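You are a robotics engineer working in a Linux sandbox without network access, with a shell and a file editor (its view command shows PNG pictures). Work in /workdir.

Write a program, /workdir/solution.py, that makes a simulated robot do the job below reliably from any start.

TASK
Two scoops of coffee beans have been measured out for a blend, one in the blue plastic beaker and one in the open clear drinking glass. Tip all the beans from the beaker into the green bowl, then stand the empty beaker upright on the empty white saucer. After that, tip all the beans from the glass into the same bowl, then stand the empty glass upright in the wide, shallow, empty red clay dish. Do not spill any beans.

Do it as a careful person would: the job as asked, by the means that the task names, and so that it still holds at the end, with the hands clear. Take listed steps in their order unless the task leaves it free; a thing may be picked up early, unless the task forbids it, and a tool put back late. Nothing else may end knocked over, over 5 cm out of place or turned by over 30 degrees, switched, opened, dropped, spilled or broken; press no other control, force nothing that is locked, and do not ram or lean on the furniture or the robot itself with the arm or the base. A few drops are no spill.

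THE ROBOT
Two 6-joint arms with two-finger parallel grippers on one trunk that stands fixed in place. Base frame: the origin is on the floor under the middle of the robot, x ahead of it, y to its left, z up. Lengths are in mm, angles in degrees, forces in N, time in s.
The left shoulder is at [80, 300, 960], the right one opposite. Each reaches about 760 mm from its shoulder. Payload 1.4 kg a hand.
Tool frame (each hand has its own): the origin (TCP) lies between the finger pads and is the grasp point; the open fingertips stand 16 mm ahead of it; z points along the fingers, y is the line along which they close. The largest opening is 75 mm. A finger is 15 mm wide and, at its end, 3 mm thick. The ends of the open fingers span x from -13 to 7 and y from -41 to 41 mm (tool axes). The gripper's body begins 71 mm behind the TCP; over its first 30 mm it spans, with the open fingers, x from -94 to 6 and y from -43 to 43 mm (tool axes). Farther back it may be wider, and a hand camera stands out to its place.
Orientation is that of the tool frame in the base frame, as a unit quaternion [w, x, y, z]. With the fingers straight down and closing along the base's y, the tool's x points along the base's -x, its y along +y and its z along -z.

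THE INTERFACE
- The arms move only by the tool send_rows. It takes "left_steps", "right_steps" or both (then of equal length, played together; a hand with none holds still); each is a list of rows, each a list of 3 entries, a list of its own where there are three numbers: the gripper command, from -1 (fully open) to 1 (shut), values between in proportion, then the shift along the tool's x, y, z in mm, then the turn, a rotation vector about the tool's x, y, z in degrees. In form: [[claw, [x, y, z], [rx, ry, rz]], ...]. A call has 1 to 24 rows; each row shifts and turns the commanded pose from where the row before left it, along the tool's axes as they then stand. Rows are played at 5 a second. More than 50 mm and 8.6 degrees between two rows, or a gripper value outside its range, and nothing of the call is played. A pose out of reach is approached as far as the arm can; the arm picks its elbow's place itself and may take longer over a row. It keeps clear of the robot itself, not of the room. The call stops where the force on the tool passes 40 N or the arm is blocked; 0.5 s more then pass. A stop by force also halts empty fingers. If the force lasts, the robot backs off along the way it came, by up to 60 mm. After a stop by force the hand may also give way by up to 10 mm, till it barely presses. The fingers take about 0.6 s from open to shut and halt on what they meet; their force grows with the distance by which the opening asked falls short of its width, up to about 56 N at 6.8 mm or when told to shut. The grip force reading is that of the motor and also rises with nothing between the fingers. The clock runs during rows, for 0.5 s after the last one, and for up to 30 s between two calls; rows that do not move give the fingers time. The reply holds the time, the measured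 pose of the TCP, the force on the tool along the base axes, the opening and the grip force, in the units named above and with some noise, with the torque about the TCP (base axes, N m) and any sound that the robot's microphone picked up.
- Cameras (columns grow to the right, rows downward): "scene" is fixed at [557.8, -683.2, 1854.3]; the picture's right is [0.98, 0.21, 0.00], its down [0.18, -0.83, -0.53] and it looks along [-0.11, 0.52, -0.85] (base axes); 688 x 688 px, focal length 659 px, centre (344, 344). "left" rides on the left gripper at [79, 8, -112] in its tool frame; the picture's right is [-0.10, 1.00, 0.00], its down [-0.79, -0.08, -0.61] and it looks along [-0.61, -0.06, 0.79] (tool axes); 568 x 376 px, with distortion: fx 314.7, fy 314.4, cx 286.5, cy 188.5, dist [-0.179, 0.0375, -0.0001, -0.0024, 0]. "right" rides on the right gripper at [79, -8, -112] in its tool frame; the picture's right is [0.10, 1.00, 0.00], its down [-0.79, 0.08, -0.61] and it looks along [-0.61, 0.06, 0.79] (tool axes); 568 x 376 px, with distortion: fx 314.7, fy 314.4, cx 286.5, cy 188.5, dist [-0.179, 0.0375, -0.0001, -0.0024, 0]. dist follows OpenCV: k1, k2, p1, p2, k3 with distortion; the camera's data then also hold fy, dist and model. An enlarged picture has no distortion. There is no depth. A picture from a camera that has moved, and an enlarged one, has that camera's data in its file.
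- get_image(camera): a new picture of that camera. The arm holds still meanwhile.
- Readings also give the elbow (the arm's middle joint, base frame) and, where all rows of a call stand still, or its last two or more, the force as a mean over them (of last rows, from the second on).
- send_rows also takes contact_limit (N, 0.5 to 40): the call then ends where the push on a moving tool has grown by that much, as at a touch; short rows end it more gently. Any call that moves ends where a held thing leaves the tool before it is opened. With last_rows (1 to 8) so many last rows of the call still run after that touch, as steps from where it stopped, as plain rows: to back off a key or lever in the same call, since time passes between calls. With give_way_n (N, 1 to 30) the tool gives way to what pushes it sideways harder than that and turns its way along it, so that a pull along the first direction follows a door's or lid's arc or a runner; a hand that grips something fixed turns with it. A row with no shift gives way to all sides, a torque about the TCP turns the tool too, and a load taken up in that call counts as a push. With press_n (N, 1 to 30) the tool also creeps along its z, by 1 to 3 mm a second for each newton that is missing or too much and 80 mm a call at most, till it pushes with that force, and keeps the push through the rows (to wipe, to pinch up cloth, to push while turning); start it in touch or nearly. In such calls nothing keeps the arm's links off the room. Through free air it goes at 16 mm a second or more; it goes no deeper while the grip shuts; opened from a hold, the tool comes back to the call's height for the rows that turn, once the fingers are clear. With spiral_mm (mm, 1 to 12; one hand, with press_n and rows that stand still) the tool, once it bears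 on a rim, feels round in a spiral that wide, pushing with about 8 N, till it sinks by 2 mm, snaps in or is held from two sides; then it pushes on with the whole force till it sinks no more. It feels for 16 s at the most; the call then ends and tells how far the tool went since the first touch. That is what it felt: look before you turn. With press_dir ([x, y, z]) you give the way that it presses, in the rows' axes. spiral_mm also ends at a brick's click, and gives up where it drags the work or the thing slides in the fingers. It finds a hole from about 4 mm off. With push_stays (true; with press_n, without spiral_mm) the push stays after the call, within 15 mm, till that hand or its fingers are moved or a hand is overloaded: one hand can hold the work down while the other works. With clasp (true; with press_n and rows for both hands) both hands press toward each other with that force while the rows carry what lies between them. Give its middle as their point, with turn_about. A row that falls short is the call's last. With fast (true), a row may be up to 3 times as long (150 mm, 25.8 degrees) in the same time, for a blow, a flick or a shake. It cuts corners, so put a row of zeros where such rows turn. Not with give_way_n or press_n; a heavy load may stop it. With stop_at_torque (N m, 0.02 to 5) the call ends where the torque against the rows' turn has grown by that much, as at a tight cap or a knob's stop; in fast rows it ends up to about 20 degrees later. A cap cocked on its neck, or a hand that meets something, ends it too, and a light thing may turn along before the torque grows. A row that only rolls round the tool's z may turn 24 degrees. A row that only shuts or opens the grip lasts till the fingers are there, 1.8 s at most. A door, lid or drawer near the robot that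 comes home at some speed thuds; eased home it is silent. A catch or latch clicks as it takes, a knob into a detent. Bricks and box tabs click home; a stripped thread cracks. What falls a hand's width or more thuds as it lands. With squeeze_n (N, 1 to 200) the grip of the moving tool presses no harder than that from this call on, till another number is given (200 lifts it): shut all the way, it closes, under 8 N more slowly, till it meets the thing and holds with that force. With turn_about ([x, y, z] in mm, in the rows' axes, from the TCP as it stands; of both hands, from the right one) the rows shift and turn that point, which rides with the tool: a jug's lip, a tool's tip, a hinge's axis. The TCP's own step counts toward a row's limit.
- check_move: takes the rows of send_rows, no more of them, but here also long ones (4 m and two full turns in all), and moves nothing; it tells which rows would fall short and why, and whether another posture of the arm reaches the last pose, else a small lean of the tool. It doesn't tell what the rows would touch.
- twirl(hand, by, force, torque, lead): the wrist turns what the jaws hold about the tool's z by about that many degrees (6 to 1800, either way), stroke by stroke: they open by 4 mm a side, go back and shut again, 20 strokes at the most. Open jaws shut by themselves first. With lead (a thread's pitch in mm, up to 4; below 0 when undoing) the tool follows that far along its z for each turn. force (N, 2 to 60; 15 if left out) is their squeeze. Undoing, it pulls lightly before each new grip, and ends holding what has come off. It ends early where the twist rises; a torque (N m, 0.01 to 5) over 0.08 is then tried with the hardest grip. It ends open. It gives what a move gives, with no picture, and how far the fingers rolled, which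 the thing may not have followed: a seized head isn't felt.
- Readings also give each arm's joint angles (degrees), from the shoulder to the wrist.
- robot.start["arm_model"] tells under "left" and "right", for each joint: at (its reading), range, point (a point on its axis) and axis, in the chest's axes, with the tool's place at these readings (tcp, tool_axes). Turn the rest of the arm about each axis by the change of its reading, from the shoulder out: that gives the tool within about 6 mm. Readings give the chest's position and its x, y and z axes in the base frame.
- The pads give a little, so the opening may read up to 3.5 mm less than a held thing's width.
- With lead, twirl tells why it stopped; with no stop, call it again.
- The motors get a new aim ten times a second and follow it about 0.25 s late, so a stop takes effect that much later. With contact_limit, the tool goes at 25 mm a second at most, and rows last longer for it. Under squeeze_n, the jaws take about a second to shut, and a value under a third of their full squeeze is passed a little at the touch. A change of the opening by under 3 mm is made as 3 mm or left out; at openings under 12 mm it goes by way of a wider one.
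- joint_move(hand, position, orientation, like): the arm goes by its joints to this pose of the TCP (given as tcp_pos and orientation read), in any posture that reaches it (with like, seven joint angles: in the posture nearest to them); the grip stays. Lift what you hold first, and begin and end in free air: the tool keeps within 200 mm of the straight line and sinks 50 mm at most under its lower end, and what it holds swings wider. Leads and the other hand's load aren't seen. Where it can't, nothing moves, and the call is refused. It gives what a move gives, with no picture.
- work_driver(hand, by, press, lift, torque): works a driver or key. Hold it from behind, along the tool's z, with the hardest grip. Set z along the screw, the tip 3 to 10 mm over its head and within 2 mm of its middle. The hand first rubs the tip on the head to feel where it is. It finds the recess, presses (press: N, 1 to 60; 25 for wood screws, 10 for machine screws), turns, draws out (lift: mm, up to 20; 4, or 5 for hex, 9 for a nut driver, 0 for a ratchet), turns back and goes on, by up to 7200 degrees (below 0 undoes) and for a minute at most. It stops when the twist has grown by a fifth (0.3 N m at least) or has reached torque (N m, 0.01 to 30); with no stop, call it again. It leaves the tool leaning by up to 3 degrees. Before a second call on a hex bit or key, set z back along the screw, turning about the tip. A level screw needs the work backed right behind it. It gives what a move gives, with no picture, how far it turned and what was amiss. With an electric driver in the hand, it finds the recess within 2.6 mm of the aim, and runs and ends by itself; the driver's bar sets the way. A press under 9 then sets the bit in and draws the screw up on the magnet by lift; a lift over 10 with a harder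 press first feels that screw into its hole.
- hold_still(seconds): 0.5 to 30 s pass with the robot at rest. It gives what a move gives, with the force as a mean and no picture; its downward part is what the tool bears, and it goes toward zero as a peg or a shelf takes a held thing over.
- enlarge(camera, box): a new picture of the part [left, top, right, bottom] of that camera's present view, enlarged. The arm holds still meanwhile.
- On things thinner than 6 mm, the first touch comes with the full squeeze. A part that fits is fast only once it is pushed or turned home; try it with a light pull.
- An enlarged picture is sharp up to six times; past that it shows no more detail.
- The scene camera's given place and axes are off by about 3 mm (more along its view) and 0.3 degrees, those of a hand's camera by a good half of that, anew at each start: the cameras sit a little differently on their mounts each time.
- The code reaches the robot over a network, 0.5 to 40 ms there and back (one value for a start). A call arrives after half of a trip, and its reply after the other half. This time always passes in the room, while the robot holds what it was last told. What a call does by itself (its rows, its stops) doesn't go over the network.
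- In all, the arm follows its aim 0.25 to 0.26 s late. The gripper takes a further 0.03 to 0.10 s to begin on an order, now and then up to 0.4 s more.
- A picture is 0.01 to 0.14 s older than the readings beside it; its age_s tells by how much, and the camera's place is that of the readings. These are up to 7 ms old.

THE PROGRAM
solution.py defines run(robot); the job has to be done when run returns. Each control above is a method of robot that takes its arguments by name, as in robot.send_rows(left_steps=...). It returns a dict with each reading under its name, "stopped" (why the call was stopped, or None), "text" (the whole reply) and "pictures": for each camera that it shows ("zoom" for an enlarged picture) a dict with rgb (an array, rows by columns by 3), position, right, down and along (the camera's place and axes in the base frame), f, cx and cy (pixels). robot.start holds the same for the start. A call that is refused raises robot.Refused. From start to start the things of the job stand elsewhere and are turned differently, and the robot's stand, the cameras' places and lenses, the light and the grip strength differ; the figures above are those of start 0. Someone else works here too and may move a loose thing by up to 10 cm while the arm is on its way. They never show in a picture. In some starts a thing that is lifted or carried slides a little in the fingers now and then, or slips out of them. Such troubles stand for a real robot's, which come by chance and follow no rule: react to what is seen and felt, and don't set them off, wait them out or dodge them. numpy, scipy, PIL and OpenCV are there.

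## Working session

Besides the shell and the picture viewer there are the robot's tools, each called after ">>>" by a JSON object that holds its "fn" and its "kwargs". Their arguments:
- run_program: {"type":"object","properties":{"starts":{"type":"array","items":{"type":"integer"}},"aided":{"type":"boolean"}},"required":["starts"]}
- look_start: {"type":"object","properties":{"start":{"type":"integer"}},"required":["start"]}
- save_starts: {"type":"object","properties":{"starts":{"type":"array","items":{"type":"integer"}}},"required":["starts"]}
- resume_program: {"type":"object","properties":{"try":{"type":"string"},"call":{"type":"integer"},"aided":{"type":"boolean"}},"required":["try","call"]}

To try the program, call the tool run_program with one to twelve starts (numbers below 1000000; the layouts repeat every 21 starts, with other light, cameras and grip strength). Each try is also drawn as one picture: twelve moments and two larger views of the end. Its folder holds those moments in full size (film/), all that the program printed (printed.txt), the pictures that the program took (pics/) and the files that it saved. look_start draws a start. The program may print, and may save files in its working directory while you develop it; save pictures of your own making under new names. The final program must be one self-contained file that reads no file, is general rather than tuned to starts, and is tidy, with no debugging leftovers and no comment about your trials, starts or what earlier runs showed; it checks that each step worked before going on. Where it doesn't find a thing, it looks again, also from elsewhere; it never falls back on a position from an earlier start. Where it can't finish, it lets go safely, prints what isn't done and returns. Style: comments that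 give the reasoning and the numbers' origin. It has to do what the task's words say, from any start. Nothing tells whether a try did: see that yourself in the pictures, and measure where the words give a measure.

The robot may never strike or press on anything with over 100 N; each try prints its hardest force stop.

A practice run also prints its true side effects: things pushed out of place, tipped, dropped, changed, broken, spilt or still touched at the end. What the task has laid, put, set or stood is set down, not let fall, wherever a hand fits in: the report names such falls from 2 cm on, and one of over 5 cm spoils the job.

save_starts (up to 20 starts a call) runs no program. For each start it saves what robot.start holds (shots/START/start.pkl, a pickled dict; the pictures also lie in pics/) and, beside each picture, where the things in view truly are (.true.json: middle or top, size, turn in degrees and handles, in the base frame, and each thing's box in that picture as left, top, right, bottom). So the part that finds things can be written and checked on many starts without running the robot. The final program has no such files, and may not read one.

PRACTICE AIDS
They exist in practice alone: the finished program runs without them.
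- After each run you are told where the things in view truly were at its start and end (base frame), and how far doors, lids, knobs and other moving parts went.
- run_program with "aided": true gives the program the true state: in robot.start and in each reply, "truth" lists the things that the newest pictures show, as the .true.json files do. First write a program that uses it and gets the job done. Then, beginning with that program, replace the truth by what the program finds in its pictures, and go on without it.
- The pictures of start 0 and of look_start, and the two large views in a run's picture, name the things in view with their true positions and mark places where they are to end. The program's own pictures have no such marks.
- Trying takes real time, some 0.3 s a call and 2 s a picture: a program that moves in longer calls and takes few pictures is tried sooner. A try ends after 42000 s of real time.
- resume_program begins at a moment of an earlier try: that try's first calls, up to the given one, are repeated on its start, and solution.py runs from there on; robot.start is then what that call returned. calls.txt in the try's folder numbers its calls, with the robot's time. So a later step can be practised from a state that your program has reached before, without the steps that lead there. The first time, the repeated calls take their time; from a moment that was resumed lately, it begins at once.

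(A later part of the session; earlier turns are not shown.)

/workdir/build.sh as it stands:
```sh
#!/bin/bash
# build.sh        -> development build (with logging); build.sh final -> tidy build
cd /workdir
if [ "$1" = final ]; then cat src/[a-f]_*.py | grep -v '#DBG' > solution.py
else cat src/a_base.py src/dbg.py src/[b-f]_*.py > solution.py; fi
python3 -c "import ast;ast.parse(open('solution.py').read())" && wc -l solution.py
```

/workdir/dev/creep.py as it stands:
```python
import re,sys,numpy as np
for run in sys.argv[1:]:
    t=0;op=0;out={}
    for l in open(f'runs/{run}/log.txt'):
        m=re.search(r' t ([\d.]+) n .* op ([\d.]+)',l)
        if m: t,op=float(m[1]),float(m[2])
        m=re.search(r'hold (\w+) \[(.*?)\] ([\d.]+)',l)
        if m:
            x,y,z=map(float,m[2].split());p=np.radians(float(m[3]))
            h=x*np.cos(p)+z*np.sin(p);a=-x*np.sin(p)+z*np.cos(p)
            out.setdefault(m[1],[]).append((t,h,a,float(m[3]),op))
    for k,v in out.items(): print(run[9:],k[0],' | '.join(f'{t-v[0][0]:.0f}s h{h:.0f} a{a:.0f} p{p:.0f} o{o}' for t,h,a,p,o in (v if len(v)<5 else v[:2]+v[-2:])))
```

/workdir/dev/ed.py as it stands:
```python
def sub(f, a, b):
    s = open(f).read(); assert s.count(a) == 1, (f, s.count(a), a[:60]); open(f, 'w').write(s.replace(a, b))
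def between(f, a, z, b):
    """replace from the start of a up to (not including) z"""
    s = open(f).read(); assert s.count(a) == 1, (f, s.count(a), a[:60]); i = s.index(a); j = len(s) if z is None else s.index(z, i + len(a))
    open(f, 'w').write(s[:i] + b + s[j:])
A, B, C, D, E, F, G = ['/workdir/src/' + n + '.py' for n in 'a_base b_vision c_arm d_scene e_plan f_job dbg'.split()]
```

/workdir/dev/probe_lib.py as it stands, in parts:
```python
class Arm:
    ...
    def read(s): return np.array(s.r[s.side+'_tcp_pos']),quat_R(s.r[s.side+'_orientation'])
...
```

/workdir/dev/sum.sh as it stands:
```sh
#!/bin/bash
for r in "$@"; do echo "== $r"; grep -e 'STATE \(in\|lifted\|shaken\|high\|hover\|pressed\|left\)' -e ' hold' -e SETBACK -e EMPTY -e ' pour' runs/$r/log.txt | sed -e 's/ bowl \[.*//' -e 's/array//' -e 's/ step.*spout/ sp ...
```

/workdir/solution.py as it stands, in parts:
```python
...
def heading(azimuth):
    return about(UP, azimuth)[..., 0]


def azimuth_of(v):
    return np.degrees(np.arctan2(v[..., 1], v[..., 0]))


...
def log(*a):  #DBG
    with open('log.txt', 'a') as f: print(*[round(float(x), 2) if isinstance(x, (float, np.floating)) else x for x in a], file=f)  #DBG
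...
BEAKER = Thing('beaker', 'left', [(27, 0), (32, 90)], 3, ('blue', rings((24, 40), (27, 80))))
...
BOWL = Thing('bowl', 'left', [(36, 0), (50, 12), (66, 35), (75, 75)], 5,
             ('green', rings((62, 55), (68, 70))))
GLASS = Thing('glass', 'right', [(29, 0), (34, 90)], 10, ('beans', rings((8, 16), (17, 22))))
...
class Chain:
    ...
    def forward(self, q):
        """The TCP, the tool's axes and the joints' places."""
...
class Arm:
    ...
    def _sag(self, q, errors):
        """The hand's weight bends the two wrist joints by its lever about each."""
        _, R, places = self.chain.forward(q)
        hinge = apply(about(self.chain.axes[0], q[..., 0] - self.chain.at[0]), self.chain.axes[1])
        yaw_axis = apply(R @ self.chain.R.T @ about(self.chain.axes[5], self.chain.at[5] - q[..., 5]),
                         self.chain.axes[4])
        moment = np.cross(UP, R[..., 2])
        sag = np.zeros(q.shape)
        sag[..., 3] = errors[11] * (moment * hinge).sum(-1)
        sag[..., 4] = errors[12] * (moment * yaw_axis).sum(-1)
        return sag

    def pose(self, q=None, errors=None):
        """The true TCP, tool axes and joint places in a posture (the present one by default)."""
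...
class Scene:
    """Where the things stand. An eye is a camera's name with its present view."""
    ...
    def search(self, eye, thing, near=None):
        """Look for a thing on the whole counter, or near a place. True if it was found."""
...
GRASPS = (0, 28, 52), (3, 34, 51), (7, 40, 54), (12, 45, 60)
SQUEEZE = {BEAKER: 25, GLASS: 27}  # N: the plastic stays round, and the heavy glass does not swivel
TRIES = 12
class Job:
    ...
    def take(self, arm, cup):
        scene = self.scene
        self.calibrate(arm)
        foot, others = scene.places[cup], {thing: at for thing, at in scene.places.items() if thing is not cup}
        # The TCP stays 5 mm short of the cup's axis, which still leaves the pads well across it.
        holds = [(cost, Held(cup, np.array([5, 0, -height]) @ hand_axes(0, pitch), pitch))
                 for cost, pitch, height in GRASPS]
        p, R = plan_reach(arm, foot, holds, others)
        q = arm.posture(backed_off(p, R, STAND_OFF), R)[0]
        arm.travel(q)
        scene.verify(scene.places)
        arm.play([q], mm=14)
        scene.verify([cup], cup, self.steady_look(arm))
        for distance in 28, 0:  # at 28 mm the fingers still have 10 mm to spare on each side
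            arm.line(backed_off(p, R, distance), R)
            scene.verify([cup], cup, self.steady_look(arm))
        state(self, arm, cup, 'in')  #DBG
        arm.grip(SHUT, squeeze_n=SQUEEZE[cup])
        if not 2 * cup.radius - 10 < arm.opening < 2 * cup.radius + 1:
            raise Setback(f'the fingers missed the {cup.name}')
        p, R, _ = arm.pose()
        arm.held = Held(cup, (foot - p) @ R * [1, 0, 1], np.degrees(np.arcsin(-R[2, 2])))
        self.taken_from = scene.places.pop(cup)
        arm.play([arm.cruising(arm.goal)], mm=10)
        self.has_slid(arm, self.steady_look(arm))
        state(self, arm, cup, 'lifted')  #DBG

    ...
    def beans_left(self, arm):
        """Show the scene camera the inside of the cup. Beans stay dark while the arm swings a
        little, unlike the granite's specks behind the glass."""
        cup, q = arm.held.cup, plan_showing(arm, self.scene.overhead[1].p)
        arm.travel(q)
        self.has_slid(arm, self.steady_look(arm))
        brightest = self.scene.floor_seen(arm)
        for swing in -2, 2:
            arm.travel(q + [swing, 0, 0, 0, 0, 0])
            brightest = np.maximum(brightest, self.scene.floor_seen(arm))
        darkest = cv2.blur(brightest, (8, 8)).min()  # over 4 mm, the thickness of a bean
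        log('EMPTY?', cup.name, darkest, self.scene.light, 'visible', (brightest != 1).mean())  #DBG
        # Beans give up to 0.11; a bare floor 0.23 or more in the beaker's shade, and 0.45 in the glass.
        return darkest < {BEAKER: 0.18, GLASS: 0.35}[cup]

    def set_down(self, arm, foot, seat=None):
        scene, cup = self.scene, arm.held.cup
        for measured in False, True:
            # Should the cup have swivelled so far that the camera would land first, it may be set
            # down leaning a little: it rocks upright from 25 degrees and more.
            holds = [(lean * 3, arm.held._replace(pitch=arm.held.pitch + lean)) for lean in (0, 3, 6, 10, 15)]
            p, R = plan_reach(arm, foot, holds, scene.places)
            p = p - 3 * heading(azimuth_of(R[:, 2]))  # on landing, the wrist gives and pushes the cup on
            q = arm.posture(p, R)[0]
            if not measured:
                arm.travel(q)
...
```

```bash
cd /workdir && python3 - <<'E'
exec(open('/workdir/dev/ed.py').read())
sub(F,"        scene = self.scene\n        for limit","        scene, cup = self.scene, arm.held.cup\n        for limit")
E
cat > dev/lint.py <<'E'
import dis,builtins,types,ast,re
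src=open('/workdir/solution.py').read();code=compile(src,'s','exec');g={};exec(code,g);used=set();attrs=set()
def walk(c):
    for i in dis.get_instructions(c):
        if i.opname in('LOAD_GLOBAL','LOAD_NAME'):
            used.add(i.argval)
            if i.opname=='LOAD_GLOBAL' and i.argval not in g and not hasattr(builtins,i.argval): print('UNDEFINED',i.argval,c.co_name)
    for k in c.co_consts:
        if isinstance(k,types.CodeType): walk(k)
walk(code);T=ast.parse(src)
loads={n.attr for n in ast.walk(T) if isinstance(n,ast.Attribute) and isinstance(n.ctx,ast.Load)}
defs={n.attr for n in ast.walk(T) if isinstance(n,ast.Attribute) and isinstance(n.ctx,ast.Store)}|{k for c in g.values() if isinstance(c,type) and c.__module__=='builtins' for k in dir(c)}
own={n.attr for n in ast.walk(T) if isinstance(n,ast.Attribute) and re.search(r'(^|\.)(self|arm|scene|job|held|cup|seat|thing|clues|view|chain|other|hold)$',ast.unparse(n.value))}
print('unknown attrs',own-defs,'| unused',[k for k in g if k not in used and k[0]!='_' and k!='run'],[n.name for c in ast.walk(T) if isinstance(c,ast.ClassDef) for n in c.body if isinstance(n,ast.FunctionDef) and n.name not in loads and n.name[:2]!='__'])
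for f in ast.walk(T):
    if isinstance(f,ast.FunctionDef):
        N=[n for n in ast.walk(f) if isinstance(n,ast.Name)];u=({n.id for n in N if isinstance(n.ctx,ast.Store)}|{a.arg for a in f.args.args})-{n.id for n in N if isinstance(n.ctx,ast.Load)}-{'_','self'}
        if u: print('unused local',f.name,u)
E
echo 'python3 dev/lint.py' >> build.sh; ./build.sh
```

```text
1246 solution.py
unknown attrs set() | unused ['time', 'REC'] []
unused local _sag {'places'}
```

>>> {"fn": "run_program", "kwargs": {"starts": [100,105,58,52], "aided": true}}

```text
start 100: the program ran to its end; ended at 256 s after 277 calls; force stops 0; side effects: none; picture: runs/014_start100/film.png
truly, at the start (base frame, mm): tooth mug middle [513.0, 161.0, 945.0], turned 168.0 degrees; green bowl middle [633.0, 22.0, 938.0], turned -179.0 degrees; saucer middle [568.0, 293.0, 908.0], turned 80.0 degrees; juice glass middle [619.0, -124.0, 945.0], turned 67.0 degrees; clay dish middle [529.0, -273.0, 918.0], turned 65.0 degrees; cutlery top drawer middle [602.0, 350.0, 760.0], slid to 0.0 (shut 0.0, open 270.0); linen top drawer middle [601.0, -260.0, 738.0], slid to 0.0 (shut 0.0, open 270.0); cutlery second drawer middle [602.0, 350.0, 597.0], slid to 0.0 (shut 0.0, open 270.0); sauce bowl middle [770.0, 310.0, 930.0], turned 90.0 degrees; tomato middle [800.0, 180.0, 928.0], turned 88.0 degrees; tomato middle [802.0, 121.0, 926.0], turned 93.0 degrees
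truly, at the end (base frame, mm): tooth mug middle [572.0, 293.0, 950.0], turned -175.0 degrees; green bowl middle [633.0, 22.0, 938.0], turned -179.0 degrees; saucer middle [568.0, 293.0, 908.0], turned 80.0 degrees; juice glass middle [533.0, -273.0, 949.0], turned 54.0 degrees; clay dish middle [529.0, -273.0, 918.0], turned 65.0 degrees
truly, parts that move: cutlery top drawer slides from 0 (shut) to 270 (open) mm: 0 at the start, 0 to 0 on the way, 0 at the end; linen top drawer slides from 0 (shut) to 270 (open) mm: 0 at the start, 0 to 0 on the way, 0 at the end; cutlery second drawer slides from 0 (shut) to 270 (open) mm: 0 at the start, 0 to 0 on the way, 0 at the end
Done: both cups are poured out and stand in their places.

start 105: the program ran to its end; ended at 258 s after 275 calls; force stops 0; side effects: none; picture: runs/014_start105/film.png
truly, at the start (base frame, mm): tooth mug middle [527.0, 89.0, 945.0], turned -78.0 degrees; green bowl middle [509.0, -60.0, 938.0], turned -175.0 degrees; saucer middle [641.0, 102.0, 908.0], turned -88.0 degrees; juice glass middle [491.0, -270.0, 945.0], turned 63.0 degrees; clay dish middle [577.0, -435.0, 918.0], turned -98.0 degrees; cutlery top drawer middle [602.0, 250.0, 760.0], slid to 0.0 (shut 0.0, open 270.0); linen top drawer middle [601.0, -360.0, 738.0], slid to 0.0 (shut 0.0, open 270.0); cutlery second drawer middle [602.0, 250.0, 597.0], slid to 0.0 (shut 0.0, open 270.0); small clay dish middle [760.0, 370.0, 920.0], turned 90.0 degrees; oven temperature dial middle [203.0, 607.0, 795.0], turned to 0.0 degrees (shut 0.0, open 260.0); sauce bowl middle [770.0, 210.0, 930.0], turned 90.0 degrees; spray bottle middle [300.0, 670.0, 1035.0], turned 90.0 degrees; spray bottle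 trigger middle [300.0, 633.0, 1125.0], turned to -0.0 degrees (shut 0.0, open 20.0); piece of cured cheese middle [836.0, 346.0, 919.0], turned -150.0 degrees
truly, at the end (base frame, mm): tooth mug middle [640.0, 102.0, 950.0], turned -70.0 degrees; green bowl middle [509.0, -60.0, 938.0], turned -175.0 degrees; saucer middle [641.0, 102.0, 908.0], turned -88.0 degrees; juice glass middle [569.0, -431.0, 949.0], turned 41.0 degrees; clay dish middle [577.0, -435.0, 918.0], turned -98.0 degrees; spray bottle trigger middle [300.0, 633.0, 1125.0], turned to -0.0 degrees (shut 0.0, open 20.0); spray bottle middle [300.0, 670.0, 1035.0], turned 90.0 degrees; croquette middle [63.0, 690.0, 915.0], turned 91.0 degrees; oven temperature dial middle [203.0, 607.0, 795.0], turned to 0.0 degrees (shut 0.0, open 260.0); plate of croquettes middle [30.0, 690.0, 908.0], turned 90.0 degrees; deep fryer heat dial middle [185.0, 833.0, 990.0], turned to 270.0 degrees (shut 270.0, open 0.0); oven mode dial middle [-137.0, 607.0, 795.0], turned to 0.0 degrees (shut 0.0, open 270.0); measuring jug middle [-149.0, 750.0, 965.0], turned 0.0 degrees
truly, parts that move: cutlery top drawer slides from 0 (shut) to 270 (open) mm: 0 at the start, 0 to 0 on the way, 0 at the end; linen top drawer slides from 0 (shut) to 270 (open) mm: 0 at the start, 0 to 0 on the way, 0 at the end; cutlery second drawer slides from 0 (shut) to 270 (open) mm: 0 at the start, 0 to 0 on the way, 0 at the end; oven temperature dial turns from 0 (shut) to 260 (open) degrees: 0 at the start, 0 to 0 on the way, 0 at the end; spray bottle trigger turns from 0 (shut) to 20 (open) degrees: -0 at the start, -0 to -0 on the way, -0 at the end; deep fryer heat dial turns from 270 (shut) to 0 (open) degrees: 270 at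 the start, 270 to 270 on the way, 270 at the end; oven mode dial turns from 0 (shut) to 270 (open) degrees: 0 at the start, 0 to 0 on the way, 0 at the end
Done: both cups are poured out and stand in their places.

start 58: the program ran to its end; ended at 321 s after 343 calls; force stops 0; side effects: none; picture: runs/014_start58/film.png
truly, at the start (base frame, mm): tooth mug middle [513.0, 161.0, 945.0], turned 168.0 degrees; green bowl middle [633.0, 22.0, 938.0], turned -179.0 degrees; saucer middle [568.0, 293.0, 908.0], turned 80.0 degrees; juice glass middle [619.0, -124.0, 945.0], turned 67.0 degrees; clay dish middle [529.0, -273.0, 918.0], turned 65.0 degrees; cutlery top drawer middle [602.0, 350.0, 760.0], slid to 0.0 (shut 0.0, open 270.0); linen top drawer middle [601.0, -260.0, 738.0], slid to 0.0 (shut 0.0, open 270.0); cutlery second drawer middle [602.0, 350.0, 597.0], slid to 0.0 (shut 0.0, open 270.0); sauce bowl middle [770.0, 310.0, 930.0], turned 90.0 degrees; tomato middle [800.0, 180.0, 928.0], turned 88.0 degrees; tomato middle [802.0, 121.0, 926.0], turned 93.0 degrees
truly, at the end (base frame, mm): tooth mug middle [567.0, 289.0, 950.0], turned 180.0 degrees; green bowl middle [633.0, 22.0, 938.0], turned -179.0 degrees; saucer middle [568.0, 293.0, 908.0], turned 80.0 degrees; juice glass middle [530.0, -274.0, 949.0], turned 54.0 degrees; clay dish middle [529.0, -273.0, 918.0], turned 65.0 degrees; spray bottle trigger middle [300.0, 733.0, 1125.0], turned to -0.0 degrees (shut 0.0, open 20.0); spray bottle middle [300.0, 770.0, 1035.0], turned 90.0 degrees; oven temperature dial middle [203.0, 707.0, 795.0], turned to 0.0 degrees (shut 0.0, open 260.0); croquette middle [63.0, 790.0, 915.0], turned 91.0 degrees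; croquette middle [28.0, 788.0, 916.0], turned 91.0 degrees; plate of croquettes middle [30.0, 790.0, 908.0], turned 90.0 degrees
truly, parts that move: cutlery top drawer slides from 0 (shut) to 270 (open) mm: 0 at the start, 0 to 0 on the way, 0 at the end; linen top drawer slides from 0 (shut) to 270 (open) mm: 0 at the start, 0 to 0 on the way, 0 at the end; cutlery second drawer slides from 0 (shut) to 270 (open) mm: 0 at the start, 0 to 0 on the way, 0 at the end; spray bottle trigger turns from 0 (shut) to 20 (open) degrees: -0 at the start, -0 to -0 on the way, -0 at the end; oven temperature dial turns from 0 (shut) to 260 (open) degrees: 0 at the start, 0 to 0 on the way, 0 at the end
Looking again: the glass has slid too far and needs a new grip.
Done: both cups are poured out and stand in their places.

start 52: the program ran to its end; ended at 268 s after 296 calls; force stops 0; side effects: none; picture: runs/014_start52/film.png
truly, at the start (base frame, mm): tooth mug middle [500.0, 161.0, 945.0], turned -151.0 degrees; green bowl middle [590.0, -56.0, 938.0], turned -67.0 degrees; saucer middle [632.0, 136.0, 908.0], turned -100.0 degrees; juice glass middle [660.0, -253.0, 945.0], turned 8.0 degrees; clay dish middle [609.0, -411.0, 918.0], turned 15.0 degrees; cutlery top drawer middle [602.0, 250.0, 760.0], slid to 0.0 (shut 0.0, open 270.0); linen top drawer middle [601.0, -360.0, 738.0], slid to 0.0 (shut 0.0, open 270.0); cutlery second drawer middle [602.0, 250.0, 597.0], slid to 0.0 (shut 0.0, open 270.0); oven temperature dial middle [203.0, 607.0, 795.0], turned to 0.0 degrees (shut 0.0, open 260.0); small clay dish middle [760.0, 370.0, 920.0], turned 90.0 degrees; sauce bowl middle [770.0, 210.0, 930.0], turned 90.0 degrees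; spray bottle middle [300.0, 670.0, 1035.0], turned 90.0 degrees; spray bottle trigger middle [300.0, 633.0, 1125.0], turned to -0.0 degrees (shut 0.0, open 20.0); jar of coffee beans middle [800.0, -200.0, 954.0], turned -90.0 degrees; linen middle drawer middle [597.0, -360.0, 512.0], slid to -0.0 (shut 0.0, open 270.0); lid of the coffee beans jar middle [800.0, -200.0, 1004.0], turned -90.0 degrees
truly, at the end (base frame, mm): tooth mug middle [627.0, 133.0, 950.0], turned -146.0 degrees; green bowl middle [590.0, -56.0, 938.0], turned -67.0 degrees; saucer middle [632.0, 136.0, 908.0], turned -100.0 degrees; juice glass middle [603.0, -410.0, 949.0], turned -11.0 degrees; clay dish middle [609.0, -411.0, 918.0], turned 15.0 degrees; spray bottle trigger middle [300.0, 633.0, 1125.0], turned to -0.0 degrees (shut 0.0, open 20.0); spray bottle middle [300.0, 670.0, 1035.0], turned 90.0 degrees; oven temperature dial middle [203.0, 607.0, 795.0], turned to 0.0 degrees (shut 0.0, open 260.0)
truly, parts that move: cutlery top drawer slides from 0 (shut) to 270 (open) mm: 0 at the start, 0 to 0 on the way, 0 at the end; linen top drawer slides from 0 (shut) to 270 (open) mm: 0 at the start, 0 to 0 on the way, 0 at the end; cutlery second drawer slides from 0 (shut) to 270 (open) mm: 0 at the start, 0 to 0 on the way, 0 at the end; oven temperature dial turns from 0 (shut) to 260 (open) degrees: 0 at the start, 0 to 0 on the way, 0 at the end; spray bottle trigger turns from 0 (shut) to 20 (open) degrees: -0 at the start, -0 to -0 on the way, -0 at the end; linen middle drawer slides from 0 (shut) to 270 (open) mm: -0 at the start, -0 to -0 on the way, -0 at the end; deep fryer heat dial turns from 270 (shut) to 0 (open) degrees: 270 at the start, 270 to 270 on the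 way, 270 at the end
Done: both cups are poured out and stand in their places.
```

```bash
cd /workdir && python3 dev/creep.py $(cd runs; ls -d 014_*) | grep ' g '; dev/sum.sh 014_start58 | awk '/hold glass/{f=1} f' | cut -c1-125; dev/sum.sh 014_start105 | awk '/hold glass/{f=1} f' | cut -c1-125
```

```text
100 g 0s h49 a4 p28 o63.0 | 9s h49 a7 p29 o63.0 | 43s h48 a8 p35 o63.0 | 54s h47 a5 p32 o63.0
105 g 0s h51 a5 p28 o64.6 | 11s h51 a5 p29 o64.6 | 50s h52 a7 p35 o64.4 | 61s h52 a9 p32 o63.9
52 g 0s h53 a5 p32 o64.1 | 10s h52 a8 p27 o63.7 | 61s h42 a9 p36 o63.4 | 71s h44 a12 p37 o63.4
58 g 0s h54 a3 p30 o64.7 | 10s h67 a6 p29 o64.7 | 109s h49 a6 p31 o62.9 | 121s h50 a5 p27 o62.9
 hold glass [45.2 0. 29.6] 30.31 rating 0.47
STATE lifted (([19.1, -2.8, 14.5]), 17, [605.0, -128.0, 1081.0], [1024.0, 1137.0]) believed [6.3 0. 6.9] 17.5
 pour 75.25 to 120 spout 70,55,50,50,50 rise 68,22,42,53,58
 hold glass [55.8 0.8 38.2] 29.31 rating 0.61
STATE high (([16.5, -0.3, 16.4]), 9, [616.0, -126.0, 1005.0], [953.0, 1057.0]) believed [16.6 0. 16.1] 6.17
 hold glass [53. 0. 40.1] 31.31 rating 0.71
STATE hover (([17. , 0.3, 16.3]), 5, [616.0, -126.0, 960.0], [911.0, 1009.0]) believed [14.5 0. 16.7] 3.48
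STATE pressed (([16.1, 0.7, 15.1]), 3, [617.0, -125.0, 946.0], [899.0, 993.0]) believed [14.5 0. 16.7] 2.36
STATE left (([-3.6, -0.8, 79.4]), 0, [619.0, -124.0, 945.0], [900.0, 990.0]) believed None 0.0
SETBACK the glass has slid too far and needs a new grip
STATE in (([ 3.5, -0.7, 6.6]), 0, [619.0, -124.0, 945.0], [900.0, 990.0]) believed None 0.0
 hold glass [42.7 -0.8 27.5] 27.44 rating 0.59
STATE lifted (([ 5. , -2. , 6.8]), 16, [602.0, -131.0, 1100.0], [1044.0, 1156.0]) believed [2.8 0. 6.7] 15.21
 pour 69.32 to 120 spout 70,55,50,50,50 rise 65,18,36,46,51
 hold glass [41.5 0.8 29. ] 28.44 rating 0.67
STATE shaken (([-0.1, 1.7, 6.9]), 120, [647.0, -22.0, 1075.0], [1023.0, 1128.0]) believed [1.9 0. 7.5] 119.37
 hold glass [38.7 -0.8 31.1] 31.44 rating 0.71
EMPTY? glass 0.83 62.0 visible 0.59
STATE high (([ 4.3, -0.4, 7.3]), 5, [521.0, -273.0, 1008.0], [959.0, 1057.0]) believed [0.3 0. 7.7] 8.06
 hold glass [41.5 0. 27.6] 27.44 rating 0.69
STATE high (([ 3.6, -2.5, 7. ]), 9, [523.0, -273.0, 1009.0], [957.0, 1061.0]) believed [1.5 0. 6.9] 8.03
STATE hover (([3.1, 0.5, 7.7]), 3, [525.0, -272.0, 962.0], [915.0, 1009.0]) believed [1.5 0. 6.9] 1.86
STATE pressed (([ 2.2, -0.2, 7. ]), 2, [529.0, -274.0, 950.0], [903.0, 996.0]) believed [1.5 0. 6.9] 0.67
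STATE left (([-12.6, -0.1, 70. ]), 0, [530.0, -274.0, 949.0], [904.0, 994.0]) believed None 0.0
 hold glass [43.1 0. 28.1] 27.84 rating 0.64
STATE lifted (([ 3.4, -0.7, 8. ]), 21, [464.0, -271.0, 1112.0], [1054.0, 1171.0]) believed [3.3 0. 7.1] 21.56
 pour 33.25 to 135 spout 25,30,25,25,30 rise 59,14,16,28,54
 hold glass [42.6 0.8 28.9] 28.84 rating 0.63
STATE shaken (([ 5.5, -0. , 10.6]), 136, [520.0, -91.0, 1086.0], [1022.0, 1151.0]) believed [3.1 0. 7.2] 134.4
 hold glass [38.5 0.8 35.9] 34.84 rating 0.59
EMPTY? glass 0.43 83.0 visible 0.63
STATE high (([3.7, 1. , 9. ]), 1, [569.0, -431.0, 1006.0], [960.0, 1052.0]) believed [ 1.6 0. 10.2] 5.84
 hold glass [39.6 0. 34.6] 31.84 rating 0.58
STATE hover (([4.2, 0.4, 8.9]), 5, [571.0, -432.0, 964.0], [915.0, 1013.0]) believed [ 1.3 0. 10.9] 1.54
STATE pressed (([3.4, 2.3, 8.8]), 6, [576.0, -433.0, 952.0], [902.0, 1002.0]) believed [ 1.3 0. 10.9] 1.79
STATE left (([-15.9, 2.5, 63.3]), 0, [569.0, -431.0, 949.0], [904.0, 994.0]) believed None 0.0
```

```bash
cd /workdir && python3 - <<'E'
exec(open('/workdir/dev/ed.py').read())
between(F,"SQUEEZE = {","TRIES =","""# In N: enough against swivelling, while a much harder grip squeezes a tapered cup up and out.
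SQUEEZE = {BEAKER: 25, GLASS: 33}
""")
sub(F,"and 0.45 in the glass.","and 0.4 in the glass.");sub(F,"GLASS: 0.35}","GLASS: 0.3}")
sub(C,"        _, R, places = self.chain.forward(q)\n        hinge","        R = self.chain.forward(q)[1]\n        hinge")
E
cat > dev/inject.py <<'E'

_done = set(); _skip = [0]; _verify = Scene.verify
def _v(self, *a):
    if _skip[0] > 0: _skip[0] -= 1; return
    return _verify(self, *a)
Scene.verify = _v
def _shift(job, arm, thing, skip):
    if thing in _done: return np.zeros(3)
    _done.add(thing); rng = np.random.default_rng(int(abs(job.scene.places[thing]).sum()))
    az = azimuth_of(job.scene.places[thing] - arm.pose()[2][0])
    d = heading(az + 180 + rng.uniform(-70, 70)) * rng.choice([20, 40, 70, 95])
    job.scene.places[thing] = job.scene.places[thing] + d; _skip[0] = skip; print('inject', thing.name, d.round()); log('INJECT', thing.name, d); return d
_take, _pour, _down = Job.take, Job.pour, Job.set_down
def _t(self, arm, cup): _shift(self, arm, cup, 1); _take(self, arm, cup)
def _p(self, arm): _shift(self, arm, BOWL, 0); _pour(self, arm)
def _d(self, arm, foot, seat=None): _down(self, arm, foot + (_shift(self, arm, seat, 1) if seat else 0), seat)
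Job.take, Job.pour, Job.set_down = _t, _p, _d
E
./build.sh && cat dev/inject.py >> solution.py
```

```text
1247 solution.py
unknown attrs set() | unused ['time', 'REC'] []
```

>>> {"fn": "run_program", "kwargs": {"starts": [101,103,107,108,110], "aided": true}}

```text
start 101: the program ran to its end; ended at 352 s after 376 calls; force stops 0; side effects: none; picture: runs/015_start101/film.png
truly, at the start (base frame, mm): tooth mug middle [603.0, 97.0, 945.0], turned -119.0 degrees; green bowl middle [465.0, -74.0, 938.0], turned 1.0 degrees; saucer middle [465.0, 211.0, 908.0], turned 11.0 degrees; juice glass middle [528.0, -232.0, 945.0], turned 13.0 degrees; clay dish middle [555.0, -394.0, 918.0], turned 119.0 degrees; cutlery top drawer middle [552.0, 250.0, 760.0], slid to 0.0 (shut 0.0, open 270.0); linen top drawer middle [551.0, -360.0, 738.0], slid to 0.0 (shut 0.0, open 270.0); oven temperature dial middle [153.0, 607.0, 795.0], turned to 0.0 degrees (shut 0.0, open 260.0); cutlery second drawer middle [552.0, 250.0, 597.0], slid to 0.0 (shut 0.0, open 270.0); spray bottle middle [250.0, 670.0, 1035.0], turned 90.0 degrees; small clay dish middle [710.0, 370.0, 920.0], turned 90.0 degrees; spray bottle trigger middle [250.0, 633.0, 1125.0], turned to -0.0 degrees (shut 0.0, open 20.0); sauce bowl middle [720.0, 210.0, 930.0], turned 90.0 degrees; linen middle drawer middle [547.0, -360.0, 512.0], slid to -0.0 (shut 0.0, open 270.0)
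truly, at the end (base frame, mm): tooth mug middle [466.0, 211.0, 950.0], turned -117.0 degrees; green bowl middle [465.0, -74.0, 938.0], turned 1.0 degrees; saucer middle [465.0, 211.0, 908.0], turned 11.0 degrees; juice glass middle [554.0, -393.0, 949.0], turned -11.0 degrees; clay dish middle [555.0, -394.0, 918.0], turned 119.0 degrees; spray bottle trigger middle [250.0, 633.0, 1125.0], turned to -0.0 degrees (shut 0.0, open 20.0); spray bottle middle [250.0, 670.0, 1035.0], turned 90.0 degrees; oven temperature dial middle [153.0, 607.0, 795.0], turned to 0.0 degrees (shut 0.0, open 260.0)
truly, parts that move: cutlery top drawer slides from 0 (shut) to 270 (open) mm: 0 at the start, 0 to 0 on the way, 0 at the end; linen top drawer slides from 0 (shut) to 270 (open) mm: 0 at the start, 0 to 0 on the way, 0 at the end; oven temperature dial turns from 0 (shut) to 260 (open) degrees: 0 at the start, 0 to 0 on the way, 0 at the end; cutlery second drawer slides from 0 (shut) to 270 (open) mm: 0 at the start, 0 to 0 on the way, 0 at the end; spray bottle trigger turns from 0 (shut) to 20 (open) degrees: -0 at the start, -0 to -0 on the way, -0 at the end; linen middle drawer slides from 0 (shut) to 270 (open) mm: -0 at the start, -0 to -0 on the way, -0 at the end
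inject beaker [-37.  16.   0.]
Looking again: the beaker is out of sight.
inject bowl [-65.  69.   0.]
Looking again: the bowl has been moved.
inject saucer [-13.  38.   0.]
Looking again: the saucer is out of sight.
inject glass [-50. -81.   0.]
Looking again: the glass has been moved.
inject dish [-57. -76.   0.]
Looking again: the dish has been moved.
Done: both cups are poured out and stand in their places.

start 103: the program ran to its end; ended at 318 s after 341 calls; force stops 0; side effects: none; picture: runs/015_start103/film.png
truly, at the start (base frame, mm): tooth mug middle [520.0, 75.0, 945.0], turned -12.0 degrees; green bowl middle [647.0, -65.0, 938.0], turned 83.0 degrees; saucer middle [596.0, 334.0, 908.0], turned -37.0 degrees; juice glass middle [511.0, -174.0, 945.0], turned -77.0 degrees; clay dish middle [639.0, -341.0, 918.0], turned -76.0 degrees; cutlery top drawer middle [602.0, 350.0, 760.0], slid to 0.0 (shut 0.0, open 270.0); linen top drawer middle [601.0, -260.0, 738.0], slid to 0.0 (shut 0.0, open 270.0); cutlery second drawer middle [602.0, 350.0, 597.0], slid to 0.0 (shut 0.0, open 270.0); sauce bowl middle [770.0, 310.0, 930.0], turned 90.0 degrees; small clay dish middle [760.0, 470.0, 920.0], turned 90.0 degrees; tomato middle [800.0, 180.0, 928.0], turned 88.0 degrees; orange half middle [790.0, -440.0, 930.0], turned 90.0 degrees; linen middle drawer middle [597.0, -260.0, 512.0], slid to -0.0 (shut 0.0, open 270.0); tomato middle [802.0, 121.0, 926.0], turned 93.0 degrees
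truly, at the end (base frame, mm): tooth mug middle [596.0, 329.0, 950.0], turned 17.0 degrees; green bowl middle [647.0, -65.0, 938.0], turned 83.0 degrees; saucer middle [596.0, 334.0, 908.0], turned -37.0 degrees; juice glass middle [636.0, -339.0, 949.0], turned -96.0 degrees; clay dish middle [639.0, -341.0, 918.0], turned -76.0 degrees; spray bottle trigger middle [300.0, 733.0, 1125.0], turned to -0.0 degrees (shut 0.0, open 20.0); spray bottle middle [300.0, 770.0, 1035.0], turned 90.0 degrees; oven temperature dial middle [203.0, 707.0, 795.0], turned to 0.0 degrees (shut 0.0, open 260.0); croquette middle [63.0, 790.0, 915.0], turned 91.0 degrees; plate of croquettes middle [30.0, 790.0, 908.0], turned 90.0 degrees
truly, parts that move: cutlery top drawer slides from 0 (shut) to 270 (open) mm: 0 at the start, 0 to 0 on the way, 0 at the end; linen top drawer slides from 0 (shut) to 270 (open) mm: 0 at the start, 0 to 0 on the way, 0 at the end; cutlery second drawer slides from 0 (shut) to 270 (open) mm: 0 at the start, 0 to 0 on the way, 0 at the end; linen middle drawer slides from 0 (shut) to 270 (open) mm: -0 at the start, -0 to -0 on the way, -0 at the end; spray bottle trigger turns from 0 (shut) to 20 (open) degrees: -0 at the start, -0 to -0 on the way, -0 at the end; oven temperature dial turns from 0 (shut) to 260 (open) degrees: 0 at the start, 0 to 0 on the way, 0 at the end; deep fryer heat dial turns from 270 (shut) to 0 (open) degrees: 270 at the start, 270 to 270 on the way, 270 at the end
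inject beaker [-31.  63.   0.]
Looking again: the beaker has been moved.
inject bowl [-40.   3.   0.]
Looking again: the bowl has been moved.
inject saucer [-34.  22.   0.]
Looking again: the saucer has been moved.
inject glass [-65. -69.   0.]
Looking again: the glass has been moved.
inject dish [-33. -23.   0.]
Looking again: the dish has been moved.
Done: both cups are poured out and stand in their places.

start 107: the program ran to its end; ended at 341 s after 353 calls; force stops 0; side effects: none; picture: runs/015_start107/film.png
truly, at the start (base frame, mm): tooth mug middle [623.0, 114.0, 945.0], turned -89.0 degrees; green bowl middle [560.0, -12.0, 938.0], turned -176.0 degrees; saucer middle [566.0, 339.0, 908.0], turned -173.0 degrees; juice glass middle [493.0, -197.0, 945.0], turned -66.0 degrees; clay dish middle [581.0, -356.0, 918.0], turned -129.0 degrees; cutlery top drawer middle [602.0, 350.0, 760.0], slid to 0.0 (shut 0.0, open 270.0); linen top drawer middle [601.0, -260.0, 738.0], slid to 0.0 (shut 0.0, open 270.0); cutlery second drawer middle [602.0, 350.0, 597.0], slid to 0.0 (shut 0.0, open 270.0); sauce bowl middle [770.0, 310.0, 930.0], turned 90.0 degrees; orange half middle [790.0, -440.0, 930.0], turned 90.0 degrees; tomato middle [800.0, 180.0, 928.0], turned 88.0 degrees; linen middle drawer middle [597.0, -260.0, 512.0], slid to -0.0 (shut 0.0, open 270.0); tomato middle [802.0, 121.0, 926.0], turned 93.0 degrees
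truly, at the end (base frame, mm): tooth mug middle [570.0, 337.0, 950.0], turned -48.0 degrees; green bowl middle [560.0, -12.0, 938.0], turned -176.0 degrees; saucer middle [566.0, 339.0, 908.0], turned -173.0 degrees; juice glass middle [581.0, -353.0, 949.0], turned -84.0 degrees; clay dish middle [581.0, -356.0, 918.0], turned -129.0 degrees; oven temperature dial middle [203.0, 707.0, 795.0], turned to 0.0 degrees (shut 0.0, open 260.0); croquette middle [28.0, 788.0, 916.0], turned 91.0 degrees; plate of croquettes middle [30.0, 790.0, 908.0], turned 90.0 degrees; croquette middle [-7.0, 790.0, 914.0], turned 94.0 degrees
truly, parts that move: cutlery top drawer slides from 0 (shut) to 270 (open) mm: 0 at the start, 0 to 0 on the way, 0 at the end; linen top drawer slides from 0 (shut) to 270 (open) mm: 0 at the start, 0 to 0 on the way, 0 at the end; cutlery second drawer slides from 0 (shut) to 270 (open) mm: 0 at the start, 0 to 0 on the way, 0 at the end; linen middle drawer slides from 0 (shut) to 270 (open) mm: -0 at the start, -0 to -0 on the way, -0 at the end; oven temperature dial turns from 0 (shut) to 260 (open) degrees: 0 at the start, 0 to 0 on the way, 0 at the end; spray bottle trigger turns from 0 (shut) to 20 (open) degrees: -0 at the start, -0 to -0 on the way, -0 at the end
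inject beaker [-83.  46.   0.]
Looking again: the beaker has been moved.
inject bowl [-19.   6.   0.]
Looking again: the bowl has been moved.
inject saucer [-65.  27.   0.]
Looking again: the saucer has been moved.
inject glass [-33. -89.   0.]
Looking again: the glass has been moved.
inject dish [-37.  14.   0.]
Looking again: the dish has been moved.
Done: both cups are poured out and stand in their places.

start 108: the program ran to its end; ended at 315 s after 247 calls; force stops 0; side effects: none; picture: runs/015_start108/film.png
truly, at the start (base frame, mm): tooth mug middle [519.0, 137.0, 945.0], turned -107.0 degrees; green bowl middle [596.0, -81.0, 938.0], turned 172.0 degrees; saucer middle [640.0, 150.0, 908.0], turned 90.0 degrees; juice glass middle [512.0, -249.0, 945.0], turned -176.0 degrees; clay dish middle [554.0, -447.0, 918.0], turned 154.0 degrees; cutlery top drawer middle [602.0, 250.0, 760.0], slid to 0.0 (shut 0.0, open 270.0); linen top drawer middle [601.0, -360.0, 738.0], slid to 0.0 (shut 0.0, open 270.0); cutlery second drawer middle [602.0, 250.0, 597.0], slid to 0.0 (shut 0.0, open 270.0); sauce bowl middle [770.0, 210.0, 930.0], turned 90.0 degrees
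truly, at the end (base frame, mm): tooth mug middle [519.0, 137.0, 945.0], turned -107.0 degrees; green bowl middle [596.0, -81.0, 938.0], turned 172.0 degrees; saucer middle [640.0, 150.0, 908.0], turned 90.0 degrees; juice glass middle [512.0, -249.0, 945.0], turned -176.0 degrees; clay dish middle [554.0, -447.0, 918.0], turned 154.0 degrees
truly, parts that move: cutlery top drawer slides from 0 (shut) to 270 (open) mm: 0 at the start, 0 to 0 on the way, 0 at the end; linen top drawer slides from 0 (shut) to 270 (open) mm: 0 at the start, 0 to 0 on the way, 0 at the end; cutlery second drawer slides from 0 (shut) to 270 (open) mm: 0 at the start, 0 to 0 on the way, 0 at the end
inject beaker [-91.  26.   0.]
Looking again: the beaker has been moved.
Looking again: the arm bears on something.
Looking again: the arm bears on something.
Looking again: the arm bears on something.
Looking again: the arm bears on something.
Looking again: the arm bears on something.
Looking again: the arm bears on something.
Looking again: the arm bears on something.
Looking again: the arm bears on something.
Looking again: the arm bears on something.
Looking again: the arm bears on something.
Looking again: the arm bears on something.
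Giving up: too many setbacks with the beaker.
Not done: the beaker has not been emptied into the bowl.
Not done: the beaker has not been seen standing on the saucer.
Not done: the glass has not been emptied into the bowl.
Not done: the glass has not been seen standing on the dish.

start 110: the program ran to its end; ended at 337 s after 348 calls; force stops 0; side effects: none; picture: runs/015_start110/film.png
truly, at the start (base frame, mm): tooth mug middle [671.0, 74.0, 945.0], turned 157.0 degrees; green bowl middle [604.0, -85.0, 938.0], turned -53.0 degrees; saucer middle [550.0, 226.0, 908.0], turned -30.0 degrees; juice glass middle [514.0, -252.0, 945.0], turned 117.0 degrees; clay dish middle [659.0, -369.0, 918.0], turned 102.0 degrees; cutlery top drawer middle [602.0, 250.0, 760.0], slid to 0.0 (shut 0.0, open 270.0); linen top drawer middle [601.0, -360.0, 738.0], slid to 0.0 (shut 0.0, open 270.0); cutlery second drawer middle [602.0, 250.0, 597.0], slid to 0.0 (shut 0.0, open 270.0); small clay dish middle [760.0, 370.0, 920.0], turned 90.0 degrees; oven temperature dial middle [203.0, 607.0, 795.0], turned to 0.0 degrees (shut 0.0, open 260.0); sauce bowl middle [770.0, 210.0, 930.0], turned 90.0 degrees; spray bottle middle [300.0, 670.0, 1035.0], turned 90.0 degrees; spray bottle trigger middle [300.0, 633.0, 1125.0], turned to -0.0 degrees (shut 0.0, open 20.0); piece of cured cheese middle [836.0, 346.0, 919.0], turned -150.0 degrees
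truly, at the end (base frame, mm): tooth mug middle [548.0, 223.0, 950.0], turned 171.0 degrees; green bowl middle [604.0, -85.0, 938.0], turned -53.0 degrees; saucer middle [550.0, 226.0, 908.0], turned -30.0 degrees; juice glass middle [657.0, -368.0, 949.0], turned 98.0 degrees; clay dish middle [659.0, -369.0, 918.0], turned 102.0 degrees; spray bottle trigger middle [300.0, 633.0, 1125.0], turned to -0.0 degrees (shut 0.0, open 20.0); spray bottle middle [300.0, 670.0, 1035.0], turned 90.0 degrees; oven temperature dial middle [203.0, 607.0, 795.0], turned to 0.0 degrees (shut 0.0, open 260.0)
truly, parts that move: cutlery top drawer slides from 0 (shut) to 270 (open) mm: 0 at the start, 0 to 0 on the way, 0 at the end; linen top drawer slides from 0 (shut) to 270 (open) mm: 0 at the start, 0 to 0 on the way, 0 at the end; cutlery second drawer slides from 0 (shut) to 270 (open) mm: 0 at the start, 0 to 0 on the way, 0 at the end; oven temperature dial turns from 0 (shut) to 260 (open) degrees: 0 at the start, 0 to 0 on the way, 0 at the end; spray bottle trigger turns from 0 (shut) to 20 (open) degrees: -0 at the start, -0 to -0 on the way, -0 at the end
inject beaker [-49. -50.   0.]
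Looking again: the beaker has been moved.
inject bowl [-18.   9.   0.]
Looking again: the bowl has been moved.
inject saucer [-20.   4.   0.]
Looking again: the saucer has been moved.
inject glass [-63. -31.   0.]
Looking again: the glass has been moved.
inject dish [-63.  30.   0.]
Looking again: the dish has been moved.
Done: both cups are poured out and stand in their places.
```

```bash
cd /workdir && ./build.sh >/dev/null; awk '/INJECT/{f=1} f' runs/015_start108/log.txt | grep -v -e check -e PLACES -e search | head -42 | tr -s ' ' | sed -e 's/ sd .*//' -e 's/ op .*//' | cut -c1-230
```

```text
INJECT beaker [-91.3 26.1 0. ]
 l t 25.2 n 19 at [ 430.4 249.9 1087.1] miss [ 0.4 -0.1 -2.9] [-0.1 0.1 0.5 -0.4 -0.3 0. ] q [ 7.5 3.4 80.4 60.8 89.5 -0.3] droop [0. 0. 0. 0. 0. 0.] F [-1.7, 0.7, -2.6]
 sight left [ 7.5 3.4 80.4 60.8 89.5 -0.3] innov [-5.7 -0.8 -0.1] [-0.6 3.4 1.9]
 l t 30.1 n 19 at [ 539.5 172.3 1150.5] miss [-0.5 2.3 0.5] [-0.3 -0.3 0.3 -0.1 -0.3 -0. ] q [ 22.8 -0.3 100.9 5.1 97.1 -84.4] droop [0. 0. 0. 0. 0. 0.] F [4.3, -1.6, 2.8]
 sight left [ 22.8 -0.3 100.9 5.1 97.1 -84.4] innov [ 3.9 3. -1.4] [ 0.5 -0. -0.3]
 l t 35.9 n 24 at [ 515.1 225.3 1126.6] miss [ -4.9 -24.7 -23.4] [ 3.5 2.2 -2.1 -0.5 -2.3 -40.5] q [ 10.8 -7.8 107.4 6.5 103.8 48.8] droop [0. 0. 0. 0. 0. 0.] F [4.7, -2.8, 2.3]
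 l t 38.0 n 8 at [ 518.2 250.1 1149.7] miss [-1.8 0.1 -0.3] [-0.1 -0.4 0.3 0.2 -0.2 -0.2] q [ 7.2 -10.4 109.8 7.2 105.9 89.1] droop [0. 0. 0. 0. 0. 0.] F [2.5, -0.7, 1.3]
 sight left [ 7.2 -10.4 109.8 7.2 105.9 89.1] innov [-0.5 -4.1 -0.3] [-0.1 -0.2 -0.5]
 reach [421.7 164.1 900. ] cost 1.5 turn -0.0 pitch 28.0 height 52.0
 l t 43.1 n 21 at [ 277. 218.3 1163.4] miss [-1.1 0.2 2.9] [ 0.1 0.1 -0.6 0.4 0.1 0.2] q [ 21.4 -77.4 151.3 -4.1 89.8 -1.8] droop [0. 0. 0. 0. 0. 0.] F [0.8, -1.3, 2.5]
 l t 47.6 n 19 at [354.7 188.8 957.4] miss [-1.9 -1.2 -5.4] [-0. 0.1 1.1 -1.1 -0.7 -0. ] q [ 21.3 -33.7 153. -5.6 89. -2. ] droop [0. 0. 0. 0. 0. 0.] F [-2.8, 0.0, -3.4]
 l t 48.5 n 1 at [354.9 190.1 958.6] miss [-1.7 0.1 -4.2] [0.4 0.2 0.3 0.2 0.5 0.1] q [ 21.7 -33.6 152.2 -4.3 90.2 -1.9] droop [ 0. 0. -0.7 0.7 0.4 0. ] F [1.9, 1.7, -2.3]
 l t 49.1 n 1 at [355.9 190.8 965.6] miss [-0.7 0.7 2.8] [ 0.2 -0.7 -0.2 0.6 0.5 0.1] q [ 21.5 -34.5 151.7 -3.9 90.2 -1.9] droop [-0.2 -0.1 -0.9 0.7 0.1 0. ] F [1.7, 0.4, -5.0]
 sight left [ 21.5 -34.5 151.7 -3.9 90.2 -1.9] FAILED
SETBACK the beaker has been moved
 l t 50.5 n 3 at [356.1 191.3 965.6] miss [-0.5 1.2 2.8] [ 0.1 -0.7 -0.2 0.6 0.5 0.1] q [ 21.4 -34.5 151.7 -3.9 90.2 -1.9] droop [-0.2 -0.1 -0.9 0.7 0.1 0. ] F [0.8, -0.7, -2.7]
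 l t 53.2 n 11 at [297.1 215.6 985.9] miss [1.6 0.7 9.5] [-0.4 -0.4 -1.2 0.4 -0.1 0. ] q [ 20.9 -57. 153.6 15.5 90. -1.9] droop [-0.2 -0.1 -0.9 0.7 0.1 0. ] F [1.1, -1.4, 1.4]
 l t 57.5 n 24 at [ 239.2 317.8 1120. ] miss [ 50.2 -166.5 75. ] [ 47.2 -43. 17.6 -19.8 -3.3 1.8] q [-10.4 -87.4 144.4 26.1 85. -2.3] droop [-0.2 -0.1 -0.9 0.7 0.1 0. ] F [1.7, 0.7, -1.0]
 l t 60.2 n 11 at [ 265.2 436.3 1031.2] miss [ 76.2 -48. -13.8] [23.6 2.7 3.1 -6.5 2.6 3.3] q [-34. -41.7 129.9 39.4 90.9 -0.8] droop [-0.2 -0.1 -0.9 0.7 0.1 0. ] F [-1.4, -0.2, -3.9]
 reach [513. 138. 900.] cost 1.5 turn -0.0 pitch 28.0 height 52.0
 l t 66.4 n 24 at [ 373. 73.5 1122.9] miss [ -36.9 -101. -3.5] [15. 4. 0.2 -5.8 -3.4 -0.6] q [ 35.4 -29.6 136.6 -20.4 86.5 -2.5] droop [-0.2 -0.1 -0.9 0.7 0.1 0. ] F [0.3, -2.0, 3.5]
 l t 70.4 n 15 at [408.9 48.1 958.6] miss [ -38.6 -114.5 -4.2] [15.7 4.9 -2. -4.8 -2.5 -1.6] q [ 36.1 -3.3 134.4 -19.4 87.4 -3.5] droop [-0.2 -0.1 -0.9 0.7 0.1 0. ] F [-2.5, 3.0, -0.9]
SETBACK the arm bears on something
 l t 71.5 n 3 at [408.9 48.1 958.6] miss [ -38.6 -114.5 -4.2] [15.7 4.9 -2. -4.8 -2.5 -1.6] q [ 36.1 -3.3 134.4 -19.4 87.4 -3.5] droop [-0.2 -0.1 -0.9 0.7 0.1 0. ] F [-1.9, 1.7, -0.8]
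 l t 75.5 n 17 at [300.5 6. 967.4] miss [-57.9 -83.1 -2. ] [14.3 4.2 -0.8 -5.2 -3.8 -2.8] q [ 49.5 -16.2 144. -17.9 82.8 -6.7] droop [-0.2 -0.1 -0.9 0.7 0.1 0. ] F [2.8, -1.5, 1.6]
 l t 80.8 n 24 at [ 359.3 317.4 1061.2] miss [ 170.3 -166.9 16.3] [ 53.5 1.7 9.1 -29.6 -0.8 -0.2] q [ -4.1 -42.7 135.9 16.3 87.5 -4.3] droop [-0.2 -0.1 -0.9 0.7 0.1 0. ] F [-1.7, -2.0, -3.9]
 l t 83.1 n 9 at [ 264.5 437.6 1035.3] miss [ 75.5 -46.6 -9.7] [23.5 2. 3. -6.8 2.9 3. ] q [-34.1 -42.4 129.8 39.1 91.2 -1.1] droop [-0.2 -0.1 -0.9 0.7 0.1 0. ] F [0.5, -1.0, -1.9]
 reach [513. 138. 900.] cost 1.5 turn -0.0 pitch 28.0 height 52.0
 l t 89.1 n 24 at [ 373.3 72.9 1122. ] miss [ -36.5 -101.6 -4.3] [15. 4.2 0.2 -5.9 -3.5 -0.6] q [ 35.4 -29.4 136.6 -20.5 86.4 -2.5] droop [-0.2 -0.1 -0.9 0.7 0.1 0. ] F [-1.6, 0.1, 0.7]
 l t 93.1 n 15 at [408.1 46.7 958.9] miss [ -39.3 -115.9 -3.9] [16. 4.9 -2. -4.9 -2.3 -1.7] q [ 36.4 -3.3 134.4 -19.5 87.6 -3.6] droop [-0.2 -0.1 -0.9 0.7 0.1 0. ] F [-2.1, 2.1, 0.5]
SETBACK the arm bears on something
 l t 94.2 n 3 at [408.1 46.7 958.9] miss [ -39.3 -115.9 -3.9] [16. 4.9 -2. -4.9 -2.3 -1.7] q [ 36.4 -3.3 134.4 -19.5 87.6 -3.6] droop [-0.2 -0.1 -0.9 0.7 0.1 0. ] F [-1.3, 1.9, 0.1]
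 l t 98.1 n 17 at [298.7 3.6 965.4] miss [-59. -84.1 -4.3] [14.7 4.6 -0.6 -5.7 -3.4 -2.6] q [ 50.2 -15.8 144.2 -18.5 83.4 -6.6] droop [-0.2 -0.1 -0.9 0.7 0.1 0. ] F [2.6, -2.2, 0.8]
 l t 103.4 n 24 at [ 359.2 319.2 1061.7] miss [ 170.2 -165.1 16.7] [ 53.1 1.5 9.3 -29.9 -0.8 0.1] q [ -4.5 -42.9 136.1 16. 87.5 -4. ] droop [-0.2 -0.1 -0.9 0.7 0.1 0. ] F [-1.0, -0.4, -4.3]
 l t 105.7 n 9 at [ 263.3 436.4 1036.4] miss [ 74.3 -47.8 -8.6] [23.5 1.5 3. -6.5 2.9 3.4] q [-34.1 -42.9 129.8 39.4 91.2 -0.7] droop [-0.2 -0.1 -0.9 0.7 0.1 0. ] F [0.8, -0.8, -1.3]
 reach [513. 138. 900.] cost 1.5 turn -0.0 pitch 28.0 height 52.0
 l t 111.5 n 24 at [ 374.5 74.1 1122.8] miss [ -35.3 -100.4 -3.5] [14.6 4.2 0.3 -6.3 -3.8 -0.5] q [ 35. -29.4 136.7 -20.9 86.1 -2.4] droop [-0.2 -0.1 -0.9 0.7 0.1 0. ] F [-1.2, 1.6, 0.3]
 l t 115.5 n 15 at [408.3 47.1 956.3] miss [ -39.2 -115.5 -6.5] [15.9 5.2 -1.7 -5.4 -2.4 -1.6] q [ 36.3 -3. 134.7 -20. 87.5 -3.5] droop [-0.2 -0.1 -0.9 0.7 0.1 0. ] F [-2.4, 1.8, -1.3]
SETBACK the arm bears on something
 l t 116.6 n 3 at [408.3 47.1 956.3] miss [ -39.2 -115.5 -6.5] [15.9 5.2 -1.7 -5.4 -2.4 -1.6] q [ 36.3 -3. 134.7 -20. 87.5 -3.5] droop [-0.2 -0.1 -0.9 0.7 0.1 0. ] F [-3.1, 2.2, -1.0]
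 l t 120.5 n 17 at [299.9 4.5 963. ] miss [-57.9 -83.6 -4.1] [14.3 4.7 -0.9 -5.3 -3.9 -2.7] q [ 49.7 -15.4 144.3 -18.7 82.8 -6.6] droop [-0.2 -0.1 -0.9 0.7 0.1 0. ] F [2.4, -2.1, 0.0]
 l t 125.9 n 24 at [ 360.3 316.8 1064.7] miss [ 171.3 -167.4 19.7] [ 53.7 1.5 9. -30.1 -0.6 -0. ] q [ -3.9 -42.9 135.8 15.8 87.7 -4.1] droop [-0.2 -0.1 -0.9 0.7 0.1 0. ] F [0.0, 0.4, -0.4]
```

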